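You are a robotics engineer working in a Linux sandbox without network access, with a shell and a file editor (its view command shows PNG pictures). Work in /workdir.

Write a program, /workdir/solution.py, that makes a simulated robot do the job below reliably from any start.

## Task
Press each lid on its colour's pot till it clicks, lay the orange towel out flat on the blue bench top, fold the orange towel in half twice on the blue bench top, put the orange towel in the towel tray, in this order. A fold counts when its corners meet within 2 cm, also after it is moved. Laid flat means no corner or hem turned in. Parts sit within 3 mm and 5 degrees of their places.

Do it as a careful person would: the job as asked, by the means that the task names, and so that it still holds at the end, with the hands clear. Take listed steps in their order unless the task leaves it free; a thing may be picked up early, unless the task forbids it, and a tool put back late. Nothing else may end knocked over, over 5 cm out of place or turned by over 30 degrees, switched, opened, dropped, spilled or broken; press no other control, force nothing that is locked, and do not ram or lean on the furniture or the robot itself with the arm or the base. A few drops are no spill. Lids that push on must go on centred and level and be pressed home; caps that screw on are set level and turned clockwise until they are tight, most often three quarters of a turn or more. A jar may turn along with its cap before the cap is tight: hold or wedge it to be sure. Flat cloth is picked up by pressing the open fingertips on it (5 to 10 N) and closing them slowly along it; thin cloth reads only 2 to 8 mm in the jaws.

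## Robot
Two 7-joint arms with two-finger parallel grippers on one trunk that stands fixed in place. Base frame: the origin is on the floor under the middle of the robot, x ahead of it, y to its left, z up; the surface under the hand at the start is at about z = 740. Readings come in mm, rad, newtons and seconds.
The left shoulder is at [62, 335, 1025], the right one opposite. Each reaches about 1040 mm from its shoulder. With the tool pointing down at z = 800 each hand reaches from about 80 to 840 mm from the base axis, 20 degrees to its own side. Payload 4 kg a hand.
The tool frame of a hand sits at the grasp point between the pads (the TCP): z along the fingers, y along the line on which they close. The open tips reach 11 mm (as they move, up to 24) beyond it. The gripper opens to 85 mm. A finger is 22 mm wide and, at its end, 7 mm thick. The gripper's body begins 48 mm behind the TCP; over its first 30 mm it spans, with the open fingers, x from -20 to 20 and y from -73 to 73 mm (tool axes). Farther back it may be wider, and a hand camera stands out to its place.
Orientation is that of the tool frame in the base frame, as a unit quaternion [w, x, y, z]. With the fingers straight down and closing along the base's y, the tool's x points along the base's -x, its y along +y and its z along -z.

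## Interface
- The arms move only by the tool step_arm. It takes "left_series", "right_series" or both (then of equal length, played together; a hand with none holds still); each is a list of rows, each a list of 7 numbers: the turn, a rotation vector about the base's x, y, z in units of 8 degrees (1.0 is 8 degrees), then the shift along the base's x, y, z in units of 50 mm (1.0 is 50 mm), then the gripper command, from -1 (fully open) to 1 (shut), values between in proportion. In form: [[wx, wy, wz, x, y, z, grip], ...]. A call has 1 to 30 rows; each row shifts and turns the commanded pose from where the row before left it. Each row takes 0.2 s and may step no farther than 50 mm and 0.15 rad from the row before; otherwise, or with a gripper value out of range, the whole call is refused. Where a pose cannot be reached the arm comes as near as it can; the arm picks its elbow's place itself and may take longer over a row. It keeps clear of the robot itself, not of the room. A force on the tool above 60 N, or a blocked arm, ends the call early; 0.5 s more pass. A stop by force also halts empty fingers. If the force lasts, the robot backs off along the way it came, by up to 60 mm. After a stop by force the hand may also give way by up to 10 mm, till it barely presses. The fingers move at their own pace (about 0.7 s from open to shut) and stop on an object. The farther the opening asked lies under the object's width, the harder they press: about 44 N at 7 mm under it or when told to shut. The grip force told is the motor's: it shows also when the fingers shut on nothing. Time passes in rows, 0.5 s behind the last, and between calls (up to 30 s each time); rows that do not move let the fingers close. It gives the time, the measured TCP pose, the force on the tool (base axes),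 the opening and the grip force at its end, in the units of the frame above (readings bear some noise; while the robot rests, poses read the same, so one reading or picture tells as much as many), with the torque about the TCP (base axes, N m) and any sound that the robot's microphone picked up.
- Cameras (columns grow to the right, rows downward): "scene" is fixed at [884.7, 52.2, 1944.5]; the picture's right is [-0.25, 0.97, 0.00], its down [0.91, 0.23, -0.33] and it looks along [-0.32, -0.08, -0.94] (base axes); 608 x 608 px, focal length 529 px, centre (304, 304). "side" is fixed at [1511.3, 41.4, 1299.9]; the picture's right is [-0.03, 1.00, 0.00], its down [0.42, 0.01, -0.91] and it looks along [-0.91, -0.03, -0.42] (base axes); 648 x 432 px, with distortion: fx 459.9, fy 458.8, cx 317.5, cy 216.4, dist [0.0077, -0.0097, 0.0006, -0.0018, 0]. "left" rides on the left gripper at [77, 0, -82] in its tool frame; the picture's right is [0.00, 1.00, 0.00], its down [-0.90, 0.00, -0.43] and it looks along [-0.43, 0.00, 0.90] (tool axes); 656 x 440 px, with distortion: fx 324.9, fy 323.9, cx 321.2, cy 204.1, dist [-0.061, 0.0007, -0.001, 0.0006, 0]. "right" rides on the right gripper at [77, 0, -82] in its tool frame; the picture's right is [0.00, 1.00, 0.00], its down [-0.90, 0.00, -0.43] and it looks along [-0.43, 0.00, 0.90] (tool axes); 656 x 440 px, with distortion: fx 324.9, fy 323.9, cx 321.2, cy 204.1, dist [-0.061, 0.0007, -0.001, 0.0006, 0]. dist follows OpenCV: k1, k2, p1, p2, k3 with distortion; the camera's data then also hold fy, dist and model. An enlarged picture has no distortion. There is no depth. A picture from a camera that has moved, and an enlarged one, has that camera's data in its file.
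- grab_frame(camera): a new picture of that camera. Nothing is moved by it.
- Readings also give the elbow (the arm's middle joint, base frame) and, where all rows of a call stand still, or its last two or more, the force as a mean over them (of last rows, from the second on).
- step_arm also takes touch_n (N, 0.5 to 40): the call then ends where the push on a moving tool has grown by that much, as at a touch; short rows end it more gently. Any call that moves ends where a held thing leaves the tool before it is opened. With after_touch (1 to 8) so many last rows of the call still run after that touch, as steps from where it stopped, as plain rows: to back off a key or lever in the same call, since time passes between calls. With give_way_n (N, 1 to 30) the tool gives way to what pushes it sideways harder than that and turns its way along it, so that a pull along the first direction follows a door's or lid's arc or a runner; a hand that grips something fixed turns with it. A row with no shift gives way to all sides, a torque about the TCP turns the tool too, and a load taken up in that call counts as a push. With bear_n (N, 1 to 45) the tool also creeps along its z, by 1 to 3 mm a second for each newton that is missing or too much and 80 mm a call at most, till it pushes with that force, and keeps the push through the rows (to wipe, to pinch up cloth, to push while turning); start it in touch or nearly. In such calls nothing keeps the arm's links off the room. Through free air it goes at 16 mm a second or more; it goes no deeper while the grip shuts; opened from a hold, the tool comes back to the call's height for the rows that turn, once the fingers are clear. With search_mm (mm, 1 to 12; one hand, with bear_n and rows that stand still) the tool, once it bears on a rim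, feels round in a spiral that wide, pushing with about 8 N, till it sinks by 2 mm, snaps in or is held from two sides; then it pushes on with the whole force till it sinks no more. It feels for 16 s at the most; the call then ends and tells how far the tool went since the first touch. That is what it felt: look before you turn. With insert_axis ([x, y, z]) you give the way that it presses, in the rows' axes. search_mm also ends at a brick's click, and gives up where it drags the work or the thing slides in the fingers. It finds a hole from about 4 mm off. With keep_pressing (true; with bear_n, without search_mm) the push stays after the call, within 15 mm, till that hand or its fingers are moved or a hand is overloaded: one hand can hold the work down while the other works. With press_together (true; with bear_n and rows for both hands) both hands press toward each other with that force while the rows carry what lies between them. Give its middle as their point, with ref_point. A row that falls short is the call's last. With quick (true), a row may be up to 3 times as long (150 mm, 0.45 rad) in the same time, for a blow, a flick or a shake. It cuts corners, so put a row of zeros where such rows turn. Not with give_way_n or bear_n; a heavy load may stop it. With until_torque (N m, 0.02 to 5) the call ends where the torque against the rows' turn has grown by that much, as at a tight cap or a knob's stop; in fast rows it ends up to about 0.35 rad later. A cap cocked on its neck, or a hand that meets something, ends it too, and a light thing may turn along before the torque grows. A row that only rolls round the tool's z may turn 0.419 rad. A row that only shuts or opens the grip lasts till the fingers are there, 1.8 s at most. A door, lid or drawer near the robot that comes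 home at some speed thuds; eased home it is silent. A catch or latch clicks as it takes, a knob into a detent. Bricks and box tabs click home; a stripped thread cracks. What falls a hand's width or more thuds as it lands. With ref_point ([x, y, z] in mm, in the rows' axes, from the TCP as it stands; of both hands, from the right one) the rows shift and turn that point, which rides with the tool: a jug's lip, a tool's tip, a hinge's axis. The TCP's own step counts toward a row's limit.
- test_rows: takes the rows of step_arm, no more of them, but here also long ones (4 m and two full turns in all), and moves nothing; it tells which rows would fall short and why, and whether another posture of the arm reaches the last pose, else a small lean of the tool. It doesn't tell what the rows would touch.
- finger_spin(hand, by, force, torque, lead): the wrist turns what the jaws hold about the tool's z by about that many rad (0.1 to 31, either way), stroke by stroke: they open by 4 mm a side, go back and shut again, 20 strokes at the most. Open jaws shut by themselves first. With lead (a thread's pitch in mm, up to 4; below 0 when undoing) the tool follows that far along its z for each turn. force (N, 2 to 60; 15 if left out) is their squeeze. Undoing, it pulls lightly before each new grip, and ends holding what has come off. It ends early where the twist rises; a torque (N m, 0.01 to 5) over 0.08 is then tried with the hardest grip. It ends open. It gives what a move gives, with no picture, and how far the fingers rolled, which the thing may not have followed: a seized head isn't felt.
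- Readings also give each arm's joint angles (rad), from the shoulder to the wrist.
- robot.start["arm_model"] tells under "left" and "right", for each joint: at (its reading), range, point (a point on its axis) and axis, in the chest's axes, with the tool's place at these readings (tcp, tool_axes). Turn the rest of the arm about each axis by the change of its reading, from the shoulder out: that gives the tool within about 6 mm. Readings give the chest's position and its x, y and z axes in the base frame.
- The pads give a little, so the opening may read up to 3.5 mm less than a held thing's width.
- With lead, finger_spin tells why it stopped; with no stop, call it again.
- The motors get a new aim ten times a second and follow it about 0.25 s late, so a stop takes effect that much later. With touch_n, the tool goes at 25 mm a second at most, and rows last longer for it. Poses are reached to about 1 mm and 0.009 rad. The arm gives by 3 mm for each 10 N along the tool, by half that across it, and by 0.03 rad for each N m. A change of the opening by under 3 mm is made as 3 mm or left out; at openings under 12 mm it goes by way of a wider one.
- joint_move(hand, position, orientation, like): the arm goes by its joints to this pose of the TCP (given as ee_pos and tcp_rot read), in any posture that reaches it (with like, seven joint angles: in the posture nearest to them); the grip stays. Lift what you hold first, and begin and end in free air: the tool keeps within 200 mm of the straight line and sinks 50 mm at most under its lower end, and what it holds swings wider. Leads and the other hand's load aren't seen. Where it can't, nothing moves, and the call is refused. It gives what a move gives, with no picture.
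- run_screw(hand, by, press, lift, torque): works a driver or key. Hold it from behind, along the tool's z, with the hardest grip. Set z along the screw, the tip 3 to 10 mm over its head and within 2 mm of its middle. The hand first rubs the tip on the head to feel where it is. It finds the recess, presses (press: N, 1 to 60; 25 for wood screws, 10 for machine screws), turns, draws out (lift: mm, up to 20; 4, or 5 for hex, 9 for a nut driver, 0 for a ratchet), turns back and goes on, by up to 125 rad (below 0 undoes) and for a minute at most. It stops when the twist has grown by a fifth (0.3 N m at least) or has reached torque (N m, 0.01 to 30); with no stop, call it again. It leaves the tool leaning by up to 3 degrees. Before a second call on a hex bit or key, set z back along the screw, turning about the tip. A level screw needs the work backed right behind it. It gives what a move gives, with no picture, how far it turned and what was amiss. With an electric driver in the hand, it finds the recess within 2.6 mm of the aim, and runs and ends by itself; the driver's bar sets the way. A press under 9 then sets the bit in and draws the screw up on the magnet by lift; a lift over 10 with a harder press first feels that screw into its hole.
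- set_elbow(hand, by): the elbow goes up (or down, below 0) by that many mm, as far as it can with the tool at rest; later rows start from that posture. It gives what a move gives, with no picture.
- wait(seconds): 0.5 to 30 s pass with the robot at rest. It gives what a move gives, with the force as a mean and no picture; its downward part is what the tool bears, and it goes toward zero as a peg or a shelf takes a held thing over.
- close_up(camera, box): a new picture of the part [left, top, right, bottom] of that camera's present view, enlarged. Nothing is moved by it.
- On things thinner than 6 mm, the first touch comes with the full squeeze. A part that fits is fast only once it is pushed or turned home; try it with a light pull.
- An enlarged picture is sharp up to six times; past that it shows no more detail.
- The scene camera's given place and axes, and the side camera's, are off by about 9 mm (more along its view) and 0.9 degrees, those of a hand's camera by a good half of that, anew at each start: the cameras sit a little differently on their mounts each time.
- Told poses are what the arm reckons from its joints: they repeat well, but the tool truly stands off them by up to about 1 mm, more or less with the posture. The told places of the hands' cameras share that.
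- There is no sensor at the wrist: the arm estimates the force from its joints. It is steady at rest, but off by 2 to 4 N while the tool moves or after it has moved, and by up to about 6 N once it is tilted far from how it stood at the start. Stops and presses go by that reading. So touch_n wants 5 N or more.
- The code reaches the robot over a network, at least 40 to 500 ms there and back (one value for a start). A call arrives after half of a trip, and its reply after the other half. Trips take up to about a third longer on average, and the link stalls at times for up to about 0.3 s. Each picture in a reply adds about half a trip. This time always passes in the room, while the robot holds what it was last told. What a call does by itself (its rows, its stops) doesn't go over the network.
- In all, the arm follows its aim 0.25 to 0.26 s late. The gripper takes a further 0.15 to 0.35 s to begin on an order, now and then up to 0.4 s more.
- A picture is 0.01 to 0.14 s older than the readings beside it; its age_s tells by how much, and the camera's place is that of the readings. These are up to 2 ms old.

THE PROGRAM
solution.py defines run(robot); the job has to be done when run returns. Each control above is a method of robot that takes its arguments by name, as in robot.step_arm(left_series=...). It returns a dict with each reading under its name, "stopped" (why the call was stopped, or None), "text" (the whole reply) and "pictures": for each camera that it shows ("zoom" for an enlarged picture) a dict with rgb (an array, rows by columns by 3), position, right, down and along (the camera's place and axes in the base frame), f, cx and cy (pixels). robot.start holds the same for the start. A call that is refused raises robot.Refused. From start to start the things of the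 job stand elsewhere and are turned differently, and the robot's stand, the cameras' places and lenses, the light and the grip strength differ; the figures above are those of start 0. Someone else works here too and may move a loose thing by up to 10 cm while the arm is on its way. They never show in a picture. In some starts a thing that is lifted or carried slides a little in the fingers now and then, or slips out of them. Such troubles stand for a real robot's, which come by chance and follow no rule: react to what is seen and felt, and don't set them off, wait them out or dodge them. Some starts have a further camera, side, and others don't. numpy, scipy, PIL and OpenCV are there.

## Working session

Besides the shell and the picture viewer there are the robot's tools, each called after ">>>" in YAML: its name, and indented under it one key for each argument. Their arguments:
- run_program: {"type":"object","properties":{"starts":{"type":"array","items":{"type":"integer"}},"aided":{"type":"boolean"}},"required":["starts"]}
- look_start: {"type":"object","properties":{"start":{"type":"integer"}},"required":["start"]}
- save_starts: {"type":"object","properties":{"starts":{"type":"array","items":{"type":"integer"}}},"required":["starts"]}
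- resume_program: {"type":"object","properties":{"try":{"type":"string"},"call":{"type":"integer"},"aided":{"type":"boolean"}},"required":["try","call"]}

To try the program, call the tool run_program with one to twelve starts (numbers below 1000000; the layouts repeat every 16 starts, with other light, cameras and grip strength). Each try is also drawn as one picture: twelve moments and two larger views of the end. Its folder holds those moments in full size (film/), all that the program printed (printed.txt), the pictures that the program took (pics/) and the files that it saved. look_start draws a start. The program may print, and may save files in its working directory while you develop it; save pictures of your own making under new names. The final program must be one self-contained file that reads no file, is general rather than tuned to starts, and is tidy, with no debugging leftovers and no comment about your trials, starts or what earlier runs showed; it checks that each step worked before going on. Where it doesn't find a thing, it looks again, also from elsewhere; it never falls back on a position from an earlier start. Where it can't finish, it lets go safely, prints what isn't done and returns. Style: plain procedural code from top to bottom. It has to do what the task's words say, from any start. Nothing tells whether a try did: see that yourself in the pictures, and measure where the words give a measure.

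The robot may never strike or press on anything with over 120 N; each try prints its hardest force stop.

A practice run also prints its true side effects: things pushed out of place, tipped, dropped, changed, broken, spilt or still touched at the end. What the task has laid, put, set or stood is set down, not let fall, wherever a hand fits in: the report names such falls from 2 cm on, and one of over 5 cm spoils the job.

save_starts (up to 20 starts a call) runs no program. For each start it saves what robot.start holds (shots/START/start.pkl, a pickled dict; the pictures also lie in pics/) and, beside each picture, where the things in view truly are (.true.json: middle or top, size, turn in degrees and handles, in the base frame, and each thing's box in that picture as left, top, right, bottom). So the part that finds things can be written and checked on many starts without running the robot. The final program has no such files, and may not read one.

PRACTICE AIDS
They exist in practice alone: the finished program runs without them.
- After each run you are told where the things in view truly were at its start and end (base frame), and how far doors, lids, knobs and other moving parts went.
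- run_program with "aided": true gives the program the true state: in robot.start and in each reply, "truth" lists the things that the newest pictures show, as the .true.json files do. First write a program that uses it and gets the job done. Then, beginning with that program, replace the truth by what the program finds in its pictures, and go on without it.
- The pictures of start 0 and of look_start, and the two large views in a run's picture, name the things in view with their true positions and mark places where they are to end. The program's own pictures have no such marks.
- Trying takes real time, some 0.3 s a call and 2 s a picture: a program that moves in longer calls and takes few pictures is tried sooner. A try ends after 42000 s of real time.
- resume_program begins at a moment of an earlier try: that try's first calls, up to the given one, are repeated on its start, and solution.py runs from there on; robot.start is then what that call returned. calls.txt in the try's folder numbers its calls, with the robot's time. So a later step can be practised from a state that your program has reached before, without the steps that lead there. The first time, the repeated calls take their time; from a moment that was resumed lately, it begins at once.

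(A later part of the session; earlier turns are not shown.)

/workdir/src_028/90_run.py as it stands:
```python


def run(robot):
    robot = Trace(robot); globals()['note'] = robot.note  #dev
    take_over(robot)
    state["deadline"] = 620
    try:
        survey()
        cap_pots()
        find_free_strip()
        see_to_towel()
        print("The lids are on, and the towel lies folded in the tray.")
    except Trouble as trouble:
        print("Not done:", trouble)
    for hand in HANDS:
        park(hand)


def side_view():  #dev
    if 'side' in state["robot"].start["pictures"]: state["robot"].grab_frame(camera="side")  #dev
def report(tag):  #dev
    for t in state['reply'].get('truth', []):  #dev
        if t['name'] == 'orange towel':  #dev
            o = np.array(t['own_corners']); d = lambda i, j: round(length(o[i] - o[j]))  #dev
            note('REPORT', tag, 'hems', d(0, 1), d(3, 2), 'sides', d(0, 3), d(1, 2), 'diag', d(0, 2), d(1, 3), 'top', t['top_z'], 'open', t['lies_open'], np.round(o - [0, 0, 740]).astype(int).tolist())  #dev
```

```bash
cd /workdir && ls && wc -l src/*.py && cat src/10_motion.py
```

```text
build.py
dev
pics
runs
shots
solution.py
src
src_028
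src_037
src_038
src_old1
start0
v
  228 src/10_motion.py
   76 src/20_seeing.py
  272 src/30_lids.py
  110 src/35_bench.py
  187 src/40_towelsight.py
  279 src/50_handling.py
  222 src/60_spread.py
  175 src/70_fold.py
   24 src/90_run.py
 1573 total
"""Caps the four paint pots, then spreads the towel, folds it twice and lays it in the tray.

Lengths are in mm and angles in degrees, in the base frame. A pose of a hand is an array of seven:
the place of its TCP (3), the lean of its fingers toward x and y (2), its yaw and its opening.
"""
import cv2
import numpy as np
from scipy.optimize import least_squares
from scipy.spatial.transform import Rotation

HANDS = ("left", "right")
SIDE = {"left": 1, "right": -1}
OTHER = {"left": "right", "right": "left"}
SHOULDER = {"left": np.array([62.0, 335.0, 1025.0]), "right": np.array([62.0, -335.0, 1025.0])}
UPPER_ARM, FOREARM, HAND_LENGTH = 421.0, 314.0, 310.0
FINGERS_DOWN = np.diag([-1.0, 1.0, -1.0])
CAMERA_PLACE = np.array([77.0, 0.0, -82.0])
SIGHT_LINE = np.array([-0.391, 0.0, 0.921])   # through a hand camera's picture, a little above its middle
UP = np.array([0.0, 0.0, 1.0])
BENCH = 740.0
OPEN, FINGER_WIDTH = 85.0, 22.0

state = {}   # the robot, its latest reply, and what has been found out about the room
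aim = {}     # the pose that each hand was last brought to
mount = {}   # how each hand camera sits off its told place: a shift and a turn in tool axes


class Trouble(Exception):
    """The job cannot go on."""


# ---------------------------------------------------------------- geometry

def length(vector):
    return float(np.linalg.norm(vector))


def unit(vector):
    return np.asarray(vector, float) / max(length(vector), 1e-9)


def heading(angle):
    return np.array([np.cos(np.radians(angle)), np.sin(np.radians(angle))])


def left_of(direction):
    return np.array([-direction[1], direction[0]])


def angle_of(vector):
    return float(np.degrees(np.arctan2(vector[1], vector[0])))


def wrap(angle, period=360):
    return (angle + period / 2) % period - period / 2


def bearing(hand, place):
    """The direction from the hand's shoulder to a place."""
    return angle_of(np.asarray(place)[:2] - SHOULDER[hand][:2])


def pose(place, z, yaw, opening, lean=(0, 0)):
    return np.array([place[0], place[1], z, lean[0], lean[1], yaw, opening], float)


def shifted(old, shift=(0, 0, 0), opening=None):
    new = old.copy()
    new[:len(shift)] += shift
    if opening is not None:
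        new[6] = opening
    return new


def tool_axes(at):
    lean = Rotation.from_rotvec([at[4], -at[3], 0], degrees=True)
    return (lean * Rotation.from_euler("z", at[5], degrees=True)).as_matrix() @ FINGERS_DOWN


def tip_reach(opening):
    """How far the fingertips stand beyond the TCP."""
    return np.sqrt(57.15 ** 2 - (opening / 2 - 6) ** 2) - 32.85


def within_reach(hand, at):
    """Whether the arm gets there with its elbow up, neither stretched out nor too bent at the wrist."""
    fingers = tool_axes(at)[:, 2]
    wrist = at[:3] - HAND_LENGTH * fingers - SHOULDER[hand]
    far = length(wrist)
    if not 260 < far < 712:
        return False
    bend = np.arccos((FOREARM ** 2 + far ** 2 - UPPER_ARM ** 2) / (2 * FOREARM * far))
    rise = np.arctan2(wrist[2], length(wrist[:2])) - bend
    forearm = np.append(unit(wrist[:2]) * np.cos(rise), np.sin(rise))
    return forearm @ fingers > np.cos(np.radians(103))


def leant_out(hand, at):
    """The pose with its fingers leant away from the shoulder, or toward it, as far as reaching it takes."""
    outward = heading(bearing(hand, at))
    for lean in sorted(range(-30, 80, 2), key=abs):
        new = shifted(at, [0, 0, 0, *(lean * outward)])
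        if within_reach(hand, new):
            return new
    return at


# ---------------------------------------------------------------- motion

def reading(hand, name):
    return np.array(state["reply"][hand + "_" + name], float)


def measured_axes(hand):
    return Rotation.from_quat(np.roll(reading(hand, "tcp_rot"), -1)).as_matrix()


def adopt_measured_pose(hand):
    axes = measured_axes(hand)
    lean = unit(axes[:2, 2]) * np.degrees(np.arccos(np.clip(-axes[2, 2], -1, 1)))
    upright = Rotation.from_rotvec([-lean[1], lean[0], 0], degrees=True).as_matrix() @ axes
    yaw = aim[hand][5] + wrap(angle_of(-upright[:, 0]) - aim[hand][5])
    aim[hand] = np.array([*reading(hand, "ee_pos"), *lean, yaw, aim[hand][6]])


def row_between(old, new):
    turn = Rotation.from_matrix(tool_axes(new) @ tool_axes(old).T).as_rotvec(degrees=True)
    grip = np.clip(1 - 2 * new[6] / OPEN, -1, 1)
    return [round(float(value), 6) for value in (*(turn / 8), *((new[:3] - old[:3]) / 50), grip)]


def move(*legs, step=45.0, **options):
    """Moves through the legs and tells whether the end was reached.

    A leg is a dict of poses by hand. It may also set its own "step" a row, or its least number of "rows".
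    """
    hands = [hand for hand in HANDS if any(hand in leg for leg in legs)]
    track = [{hand: aim[hand] for hand in hands}]
    for leg in legs:
        start = track[-1]
        change = {hand: leg.get(hand, start[hand]) - start[hand] for hand in hands}
        rows = max(max(length(way[:3]) / leg.get("step", step), (length(way[3:5]) + abs(way[5])) / 8)
                   for way in change.values())
        rows = max(leg.get("rows", 1), int(np.ceil(rows - 1e-6)))
        for row in range(1, rows + 1):
            track.append({hand: shifted(start[hand], way[:6] * row / rows, start[hand][6] + way[6])
                          for hand, way in change.items()})
    state["told"] = ""
    for first in range(0, len(track) - 1, 30):
        part = track[first:first + 31]
        series = {hand + "_series": [row_between(old[hand], new[hand]) for old, new in zip(part, part[1:])]
                  for hand in hands}
        state["reply"] = state["robot"].step_arm(**series, **options)
        state["told"] += state["reply"]["text"]
        aim.update(part[-1])
        cut_short = bool(state["reply"]["stopped"]) or "out of reach" in state["reply"]["text"]
        if cut_short:
            break
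    for hand in hands:
        adopt_measured_pose(hand)
    return not cut_short


def set_opening(hands, opening):
    move({hand: shifted(aim[hand], opening=opening) for hand in hands})


def swing_to(hand, at):
    """Goes to a pose in free air by the joints, which also brings the elbow up."""
    posture = [-np.radians(bearing(hand, at)), 0.45, 0.0, 1.5, 0.0, 1.2, 0.0]
    orientation = np.roll(Rotation.from_matrix(tool_axes(at)).as_quat(), 1)
    try:
        state["reply"] = state["robot"].joint_move(
            hand=hand, position=at[:3].tolist(), orientation=orientation.tolist(), like=posture)
    except state["robot"].Refused:
        return False
    aim[hand] = shifted(at, opening=aim[hand][6])
    adopt_measured_pose(hand)
    return length(aim[hand][:3] - at[:3]) < 10


def raise_elbow(hand):
    try:
        state["reply"] = state["robot"].set_elbow(hand=hand, by=200)
    except state["robot"].Refused:
        pass


def travel(hand, to, height=870.0):
    """Takes an empty hand to a pose, crossing the bench at a safe height; tells whether it got there."""
    def raised(at):
        return leant_out(hand, shifted(at, [0, 0, max(0.0, height - at[2])]))

    def cross():
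        return move(*[{hand: raised(at)} for at in (aim[hand], to) if at[2] < height - 1], {hand: to})

    if cross():
        return True
    for arm in HANDS:
        raise_elbow(arm)
    if cross():
        return True
    move({hand: shifted(aim[hand], [0, 0, max(0.0, 930 - aim[hand][2])])})
    above = raised(shifted(to, [0, 0, max(0.0, 930 - to[2])]))
    return swing_to(hand, above) and move({hand: to})


def rest_pose(hand):
    place = SHOULDER[hand][:2] + [330, SIDE[hand] * 220]
    return pose(place, 1000, bearing(hand, place) + 180, OPEN)


def park(hand):
    if length(aim[hand][:3] - rest_pose(hand)[:3]) > 30:
        travel(hand, rest_pose(hand))


def take_over(robot):
    """Starts both arms off from their resting places with the elbows up."""
    state.clear()
    state.update(robot=robot, reply=robot.start, told="", twist={})
    for hand in HANDS:
        aim[hand] = pose((0, 0), 0, 180, OPEN)
        mount[hand] = np.zeros(6)
        adopt_measured_pose(hand)
    for hand in HANDS:
        if not swing_to(hand, rest_pose(hand)):
            park(hand)
```

```bash
cd /workdir && cat src/50_handling.py src/70_fold.py src/90_run.py
```

```text
# ---------------------------------------------------------------- handling the towel
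#
# A grip is a place, the direction along which the fingers close there, and the direction in which the cloth is to
# lead off toward the other hand. Cloth buckles best along its weave, so the fingers close along an edge if one shows.

PINCH_OPENING = 40.0
NIP_OPENING = 24.0   # takes up only the top one of several layers
EASING = 14.0        # how far a new pinch is lifted before its thickness is read
HEM_INSET, SIDE_INSET = 28.0, 18.0   # how far in from the hem and from the side a corner is pinched


class Lost(Exception):
    """The towel is not held, or does not lie, as it should."""


def thickness(hand):
    return float(reading(hand, "gripper_width"))


def has_cloth(hand):
    return aim[hand][6] == 0 and thickness(hand) >= 0.8


def fingertips(hand):
    return aim[hand][:3] + tool_axes(aim[hand])[:, 2] * tip_reach(aim[hand][6])


def tips_pose(place, height, yaw, opening, lean):
    """The pose that has its fingertips over a place, their lowest edge that high above the bench."""
    at = pose(place, BENCH + height + 11 * np.sin(np.radians(length(lean))), yaw, opening, lean)
    return shifted(at, -tool_axes(at)[:, 2] * tip_reach(opening))


def level_pose(hand, place, height, yaw, opening, lean=(0, 0)):
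    """A pose with both fingertips equally high, as near that yaw and lean as the reach allows."""
    outward = bearing(hand, place)
    askew = wrap(yaw - outward, 180)
    for swivel in range(0, 91, 10):
        eased = np.sign(askew) * min(swivel, abs(askew))
        way = heading(outward + askew - eased)
        for tilt in sorted(range(-24, 25 + swivel // 3, 2), key=lambda tilt: abs(tilt - way @ lean)):
            at = tips_pose(place, height, yaw - eased, opening, tilt * way)
            if within_reach(hand, at) and within_reach(hand, shifted(at, [0, 0, 45])):
                return at
    raise Lost


def holding(hand, place, height, lead, lean=(0, 0)):
    """The pose that holds the pinched cloth over a place, leading off from the fingers along `lead`."""
    outward = bearing(hand, place)
    yaw = outward + 180 + np.clip(wrap(angle_of(lead) - state["twist"][hand] - outward - 180), -140, 140)
    for tilt in sorted(range(-30, 82, 2), key=abs):
        at = tips_pose(place, height, yaw, 0, lean + tilt * heading(outward))
        if within_reach(hand, at):
            break
    return at


def kept_apart(places, pose_for):
    """Poses over a place for each hand, leant apart as far as wrists and cameras need; a far hand leans least."""
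    for lean in range(0, 32, 2):
        toward = {hand: unit(places.get(OTHER[hand], place) - place) for hand, place in places.items()}
        poses = {hand: pose_for(hand, lean * min(1, 1 + way[0]) * way) for hand, way in toward.items()}
        wrists = [at[:3] - HAND_LENGTH * tool_axes(at)[:, 2] for at in poses.values()]
        cameras = [at[:3] + tool_axes(at) @ CAMERA_PLACE for at in poses.values()]
        if len(poses) == 1 or (length(wrists[0] - wrists[1]) > 240 and length(cameras[0] - cameras[1]) > 110):
            break
    return poses


def both_holding(middle, height, span, line=90.0, trail=0.0):
    """Both hands either side of a place, `line` pointing from the right one to the left one.

    The right hand's fingers lean by `trail` to the left of that line.
    """
    places = {hand: middle + SIDE[hand] * heading(line) * span / 2 for hand in HANDS}
    leans = {"left": 0, "right": trail * heading(line + 90)}
    return kept_apart(places, lambda hand, lean: holding(
        hand, places[hand], height, -SIDE[hand] * heading(line), lean + leans[hand]))


def pinch_yaw(hand, place, closing, lead):
    """Of the two yaws that close the fingers along a direction, the one that leaves the wrist room to turn."""
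    wanted = angle_of(lead) + 180 + 45 * SIDE[hand]
    middle = bearing(hand, place) + 180
    turn = wrap(wanted + wrap(angle_of(closing) + 90 - wanted, 180) - middle)
    return middle + (turn if abs(turn) <= 118 else wrap(turn + 180))


def pressing_poses(grips, opening):
    """The poses that put the fingertips on the bench at these grips."""
    def pressing(hand, lean):
        return level_pose(hand, grips[hand][0], -2, pinch_yaw(hand, *grips[hand]), opening, lean)

    return kept_apart({hand: grip[0] for hand, grip in grips.items()}, pressing)


def hover(poses, plan):
    """Brings the hands over these poses; tells whether the towel still lies as in the plan, if there is one."""
    if not all(travel(hand, shifted(at, [0, 0, 45]), height=at[2] + 90) for hand, at in poses.items()):
        raise Lost
    return plan is None or undisturbed(plan, poses)


def touch_down(poses, pile, plan=None):
    """Brings the fingertips down on cloth at most `pile` high, unless it has been moved; tells whether it did."""
    if not hover(poses, plan):
        return False
    move({hand: shifted(at, [0, 0, pile + 6]) for hand, at in poses.items()}, step=20)
    move(poses, step=5, touch_n=6)
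    return True


def finger_rows(hands, opening, pace, drift=None):
    """Legs that open or shut the fingers by `pace` a row, their tips level; each hand shifts by its drift meanwhile."""
    before = max(aim[hand][6] for hand in hands)
    legs = []
    for part in np.linspace(0, 1, round(abs(opening - before) / pace) + 1)[1:]:
        width = before + part * (opening - before)
        sink = tip_reach(before) - tip_reach(width)
        # Rows that also shift a little do not wait for the fingers, which then move evenly.
        legs.append({hand: shifted(aim[hand], sink * tool_axes(aim[hand])[:, 2]
                                   + part * np.append(drift[hand] if drift else (0.5, 0), 0), width) for hand in hands})
    return legs


def work_fingers(hands, opening, force, drift=None):
    """Opens or shuts the fingers slowly while they press on the cloth."""
    move({"rows": 2}, *finger_rows(hands, opening, 5, drift), bear_n=force)


def ease_up(grips):
    """Lifts new holds a little: the fingers only shut fully, and show what they have, once they are off the bench."""
    halfway, lifted = ({hand: shifted(aim[hand], [0, 0, part * EASING]) for hand in grips} for part in (0.5, 1))
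    move(halfway, {"rows": 1}, lifted, {"rows": 1}, step=EASING / 4)
    for hand, (place, closing, lead) in grips.items():
        state["twist"][hand] = angle_of(lead) - aim[hand][5]
        note('pinched', hand, np.round(place), 'w', thickness(hand), 'g', reading(hand, 'grasp_force'), 'lean', round(length(aim[hand][3:5])), 'twist', round(wrap(state['twist'][hand])))  #dev


def ease_down(hands):
    move({hand: shifted(aim[hand], [0, 0, -EASING]) for hand in hands}, step=EASING / 4)


def withdraw(hands):
    move({hand: shifted(aim[hand], -50 * tool_axes(aim[hand])[:, 2]) for hand in hands}, step=17)


def let_go(hands, opening=50.0):
    set_opening(hands, opening)
    withdraw(hands)


def undo_pinch(hands, opening):
    """Presses the pinched cloth on the bench again, and spreads it with the opening fingers."""
    ease_down(hands)
    work_fingers(hands, opening, 6)
    withdraw(hands)


def pinch(grips, pile, plan=None, opening=PINCH_OPENING, only=HANDS):
    """Presses the open fingertips on the cloth and closes them along it; tells whether each hand holds a fold."""
    poses = {hand: at for hand, at in pressing_poses(grips, opening).items() if hand in only}
    if not touch_down(poses, pile, plan):
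        return False
    work_fingers(poses, 0, 9)
    ease_up({hand: grips[hand] for hand in poses})
    if all(thickness(hand) > 1 for hand in poses):
        return True
    undo_pinch(poses, opening)
    return False


def smooth_out(strokes, pile):
    """Sets two fingertips down at a place and spreads them: one holds the cloth, the other wipes it outward."""
    grips = {hand: (place + 6 * outward, outward, -outward) for hand, (place, outward) in strokes.items()}
    poses = pressing_poses(grips, 12)
    closing = {hand: heading(at[5] + 90) for hand, at in poses.items()}
    outward = {hand: way * np.sign(way @ strokes[hand][1]) for hand, way in closing.items()}
    touch_down({hand: shifted(at, [0, 0, 0, *(2 * outward[hand])]) for hand, at in poses.items()}, pile)
    work_fingers(strokes, 70, 7, {hand: 29 * way for hand, way in outward.items()})
    withdraw(strokes)
    report('smoothed')  #dev


def fingers_fit(place, closing):
    reach = PINCH_OPENING / 2 + 14
    return all(room_at(point) > 3 for point in patch(place, closing, (-reach, 0, reach), left_of(closing), (-13, 13)))


def corner_grip(corner, deep=False):
    """A grip at a point of the outline where the fingers have room, or None."""
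    tip, hem, side, inward = (corner[part] for part in ("tip", "hem", "side", "inward"))
    grips = [(tip + depth * inward, heading(angle_of(inward) + turn), inward)
             for depth in (32, 44, 56) for turn in (0, 30, -30, 60, -60)]
    if corner["woven"] and deep:
        grips.insert(0, (tip + 60 * inward, side, inward))
    elif corner["woven"]:
        grips[:0] = [(tip + (SIDE_INSET + more) * hem + (HEM_INSET + further) * side, side, hem)
                     for more, further in ((0, 0), (12, 0), (0, 12))]
    return next((grip for grip in grips if fingers_fit(*grip[:2])), None)


def take_corner(hand, corner, deep=False, first_opening=PINCH_OPENING):
    """Looks closely at a point of the outline and pinches it up; gives it as seen then, or None."""
    expected = corner["tip"]
    for opening in (first_opening, PINCH_OPENING):
        grip = corner_grip(corner, deep)
        if grip is None:
            return None
        turn = wrap(pinch_yaw(hand, *grip) - bearing(hand, grip[0]) - 180)
        plan = plan_of(look(hand, corner["tip"] + 10 * corner["inward"], BENCH, 250, np.clip(turn, -90, 90)))
        close = [seen for seen in corners_of(plan) if length(seen["tip"] - expected) < 45]
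        note('examine', hand, np.round(corner['tip']), [(np.round(c['tip']), c['flaws']) for c in close])  #dev
        if close and close[0]["flaw"] < max(1, corner["flaw"]):
            corner = close[0]
        elif close:
            corner = dict(corner, tip=nearest([seen["tip"] for seen in close], expected, 45))
        grip = corner_grip(corner, deep)
        if grip is None or not share(plan, "cloth", grip[0]):
            return None
        if pinch({hand: grip}, 14.0 if corner["flaw"] < 1 else 30.0, opening=opening):
            return corner
    return None


def carry(*legs, step=40.0):
    """Moves hands that hold the towel, and makes sure that they still do."""
    arrived = move(*legs, step=step)
    if not arrived or not all(has_cloth(hand) for hand in HANDS if any(hand in leg for leg in legs)):
        raise Lost


def held_line():
    """Middle, span and direction of the line from the right hand's fingertips to the left one's."""
    left, right = fingertips("left")[:2], fingertips("right")[:2]
    return (left + right) / 2, length(left - right), angle_of(left - right)


def hoist(to, height, span, line):
    """Lifts the towel with both hands till it hangs free, then takes it over a place."""
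    middle, _, start = held_line()
    turn = wrap(line - start)
    carry({hand: leant_out(hand, shifted(aim[hand], [0, 0, 20])) for hand in HANDS}, step=10)
    carry(*[both_holding(middle + part ** 2 * (to - middle), 20 + min(1, 1.6 * part) * (height - 20), span,
                         start + part * turn) for part in np.linspace(0, 1, 9)[1:]], step=32)


def tauten(middle, height, most):
    """Draws the hands apart till the cloth between them pulls; gives a span that keeps it nearly taut."""
    taut = not move(both_holding(middle, height, most), step=2.5, touch_n=8)
    span = held_line()[1] - 7 * taut
    note('taut', taut, round(span), reading('left', 'ft_force'), reading('right', 'ft_force'))  #dev
    return span


def laying_path(end, direction, hanging, last_height=5.0):
    """Places and heights for a hold that lets hanging cloth touch down trailing, and lays it out up to `end`."""
    stations = [(1.25 * hanging + 70, hanging + 7), (hanging + 10, hanging - 18), (hanging - 40, hanging - 38),
                (40, 28), (0, last_height)]
    return [(end - way * direction, height) for way, height in stations]


def put_down():
    """Lowers whatever the hands still hold onto the free strip of bench and lets go of it."""
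    holders = [hand for hand in HANDS if has_cloth(hand)]
    if len(holders) == 2:
        move(both_holding(strip_place(330), 330, min(held_line()[1], 240)))
    for hand in HANDS:
        if hand not in holders[:1] and length(aim[hand][:3] - rest_pose(hand)[:3]) > 30:
            let_go([hand])
            park(hand)
    for hand in holders[:1]:
        lead = (0, -SIDE[hand])
        move({hand: leant_out(hand, shifted(aim[hand], [0, 0, max(0.0, 930 - aim[hand][2])]))},
             {hand: holding(hand, strip_place(400), 420, lead)}, {hand: holding(hand, strip_place(130), 20, lead), "step": 30})
        let_go([hand])


# ---------------------------------------------------------------- folding it and putting it away

FOLDED_ONCE = np.array([TOWEL_WIDTH, TOWEL_LENGTH / 2])
FOLDED_TWICE = np.array([TOWEL_LENGTH / 2, TOWEL_WIDTH / 2])
GRIP_MARGIN = 20.0                   # between a hold on a crease and the towel's edge
TOWEL_TIME = 850.0                   # seconds after which no fresh attempt at the towel is begun

# Two ways to leave a crease, as steps outward, upward and in the opening: tipping its ridge over, or letting it sink.
TIPPING = ((5, 0, 10), (10, 1, 20), (15, 2, 30), (22, 5, 30), (29, 9, 30), (34, 16, 30), (36, 32, 30), (36, 60, 30))
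SINKING = ((3, 0, 10), (6, 1, 20), (8, 2, 30), (8, 10, 30), (8, 30, 30), (8, 55, 30))


def neatly_folded(shape, sizes, slack=0):
    """Whether the layers lie on each other so well that they cover hardly more than one of them does."""
    excess = shape["sizes"] - sizes
    return max(-excess.min() - 20, excess.max() - 12, *(shape["ends"] - 21), *(shape["gaps"] - 14), 4 * shape["stray"] - 16) < slack


def grips_along(middle, line, size):
    """A grip at either end of a line across the towel."""
    return {hand: (middle + SIDE[hand] * line * (size / 2 - GRIP_MARGIN), left_of(line), -SIDE[hand] * line)
            for hand in HANDS}


def leave_crease(outward, steps):
    move(*[{hand: leant_out(hand, shifted(aim[hand], [*(way * outward), rise], opening)) for hand in HANDS}
           for way, rise, opening in steps])
    report('released')  #dev


def lay_folded(path, line, trail=0.0, clearance=18.0):
    """Lifts the held crease till the halves hang together, and lays them out along a path.

    Fingers that `trail` toward the loose ends keep the lower layers from falling short of the upper ones.
    """
    span = held_line()[1]
    hoist(path[0][0], path[0][1] + clearance, span, line)
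    report('hanging')  #dev
    carry(both_holding(*path[0], span, line, trail), {"rows": 3}, step=20)
    side_view()  #dev
    carry(*[both_holding(*station, span, line, trail) for station in path[1:-1]], both_holding(*path[-1], span, line), step=18)
    report('laid')  #dev


def short_path(end, direction, drag, floor):
    """Places and heights that lay the twice folded towel out up to `end`, in the tray's width and `drag` more."""
    stations = [(153 + drag, 133), (88, 105), (56, 89), (26, 60), (5, 32), (0, 20)]
    return [(end - way * direction, floor + height) for way, height in stations]


def fold_across(plan):
    """Folds the flat towel hem to hem, with the crease away from the robot; gives its plan."""
    for _ in range(3):
        shape = shape_of(plan)
        if not lies_flat(shape):
            break
        grips = grips_along(shape["centre"], left_of(shape["along"]), TOWEL_WIDTH)
        grips = {hand: (on_stripe(plan, place, closing), closing, lead) for hand, (place, closing, lead) in grips.items()}
        if pinch(grips, 8, plan):
            crease = strip_place(max(232, 560 - state["near"]))
            lay_folded(laying_path(crease, heading(0), TOWEL_LENGTH / 2 - 8), 90)
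            leave_crease(heading(0), TIPPING)
            return overview(430, crease - [100, 0])
        plan = overview()
    raise Lost


def grips_from_hem(hem, line, inset):
    """A grip at either end of a line from the hems to the first crease, the near fingers beginning `inset` in."""
    return {"right": (hem + (inset + FINGER_WIDTH / 2) * line, left_of(line), line),
            "left": (hem + (FOLDED_ONCE[1] - 14) * line, left_of(line), -line)}


def pinch_both_layers(plan, hem, line, inset):
    """Pinches up the doubled towel; loose layers only move as one where the fingertips press on their very edge."""
    if not hover(pressing_poses(grips_from_hem(hem, line, inset), PINCH_OPENING), plan):
        return False
    before = plan_of(snap("right"), BENCH + 1)
    hem = edge_near(before, hem, line)
    grips = grips_from_hem(hem, line, inset)
    if not pinch(grips, 10, only=["right"]):
        return False
    eased = aim["right"]
    move({"right": shifted(eased, [0, 0, 12])}, step=6)
    after = plan_of(snap("right"), BENCH + 1)
    # A layer that was missed stays behind at one side at least, while the lifted one is drawn in.
    sides = [(hem + 20 * line - 135 * inward, inward) for inward in (left_of(line), -left_of(line))]
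    drawn_in = [(edge_near(after, *side) - edge_near(before, *side)) @ side[1] for side in sides]
    note('drawn in', hem, inset, np.round(drawn_in, 1)); report('lifted')  #dev
    if min(drawn_in) > 14 and pinch(grips, 16, only=["left"]):
        return True
    move({"right": eased}, step=6)
    undo_pinch(["right"], PINCH_OPENING)
    return False


def fold_again(plan):
    """Folds the doubled towel side to side, with the crease to the right; gives its plan."""
    for count, inset in enumerate((2, 4, 2, 0, 5)):
        shape = shape_of(plan)
        if not neatly_folded(shape, FOLDED_ONCE, 14 if count else 0):
            break
        line = left_of(shape["along"]) * np.sign(left_of(shape["along"])[0])
        if pinch_both_layers(plan, shape["centre"] - shape["sizes"][1] / 2 * line, line, inset):
            crease = np.array([shape["centre"][0], state["middle"] - 20])
            lay_folded(short_path(crease, heading(-90), 30, 0), 0, 35)
            leave_crease(heading(-90), SINKING)
            return overview(400, crease + [0, 50])
        plan = overview(430, shape["centre"])
    raise Lost


def grip_crease(grips, plan, inward, least):
    """Holds the towel down beside its last crease with one finger, and sweeps the crease against it with the other.

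    Tells whether the hold at the hems is `least` thick, as it is when it has the inner layers too.
    """
    poses = {hand: shifted(at, [0, 0, 0, *(4 * inward)]) for hand, at in pressing_poses(grips, PINCH_OPENING).items()}
    if not touch_down(poses, 12, plan):
        return False
    report('down')  #dev
    work_fingers(HANDS, 0, 7, {hand: 18 * inward for hand in HANDS})
    ease_up(grips)
    report('eased')  #dev
    if thickness("left") > 1 and thickness("right") > least:
        return True
    ease_down(HANDS)
    move(*finger_rows(HANDS, PINCH_OPENING, 8, {hand: -18 * inward for hand in HANDS}), {"rows": 2})
    withdraw(HANDS)
    return False


def put_in_tray(plan):
    """Takes the folded towel by its last crease into the tray, and checks that it lies there as neatly."""
    find_tray([state["tray"][0]] + tray_spots())
    centre, along, _ = state["tray"]
    for count, (depth, least) in enumerate(((0, 3.3), (5, 3.3), (0, 2.7), (8, 2.7))):
        shape = shape_of(plan)
        if not neatly_folded(shape, FOLDED_TWICE, 8 if count else 0):
            break
        line, inward = shape["along"], left_of(shape["along"])
        end = shape["centre"] - shape["sizes"][0] / 2 * line - (shape["sizes"][1] / 2 - depth) * inward
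        if grip_crease(grips_from_hem(end, line, 2), plan, inward, least):
            lay_folded(short_path(centre - 68 * left_of(along), -left_of(along), 0, 4), angle_of(along), 35, 50)
            leave_crease(-left_of(along), SINKING)
            move({hand: leant_out(hand, shifted(aim[hand], -110 * tool_axes(aim[hand])[:, 2])) for hand in HANDS})
            shape = shape_of(overview(400, centre))
            if neatly_folded(shape, FOLDED_TWICE, 2) and max(outside("tray", corner) for corner in shape["corners"]) < 0:
                return
            break
        plan = overview(400, shape["centre"])
    raise Lost


def see_to_towel():
    """Spreads, folds and puts away the towel, beginning again wherever a step has gone wrong."""
    find_free_strip()
    state["deadline"] = state["reply"]["time"] + TOWEL_TIME
    for attempt in range(5):
        plan = spread_towel(stacked=attempt > 0)
        note('STAGE flat')  #dev
        try:
            plan = fold_across(plan)
            note('STAGE fold1')  #dev
            plan = fold_again(plan)
            note('STAGE fold2')  #dev
            put_in_tray(plan)
            note('STAGE tray')  #dev
            return
        except Lost:
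            note('LOST', __import__('traceback').format_exc().split('File')[-2:])  #dev
            put_down()
    raise Trouble("the towel did not come out neatly folded")


def run(robot):
    robot = Trace(robot); globals()['note'] = robot.note  #dev
    take_over(robot)
    steps = [(cap_pots, "pressing all lids on"), (see_to_towel, "spreading and folding the towel and putting it in the tray")]
    try:
        while steps:
            steps[0][0]()
            del steps[0]
        print("The lids are on, and the towel lies folded in the tray.")
    except Trouble as trouble:
        print(f"Stopped, as {trouble}. Not done:", "; ".join(words for _, words in steps))
    for hand in HANDS:
        park(hand)


def side_view():  #dev
    if 'side' in state["robot"].start["pictures"]: state["robot"].grab_frame(camera="side")  #dev
def report(tag):  #dev
    for t in state['reply'].get('truth', []):  #dev
        if t['name'] == 'orange towel':  #dev
            o = np.array(t['own_corners']); d = lambda i, j: round(length(o[i] - o[j]))  #dev
            note('REPORT', tag, 'hems', d(0, 1), d(3, 2), 'sides', d(0, 3), d(1, 2), 'diag', d(0, 2), d(1, 3), 'top', t['top_z'], 'open', t['lies_open'], np.round(o - [0, 0, 740]).astype(int).tolist())  #dev
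```

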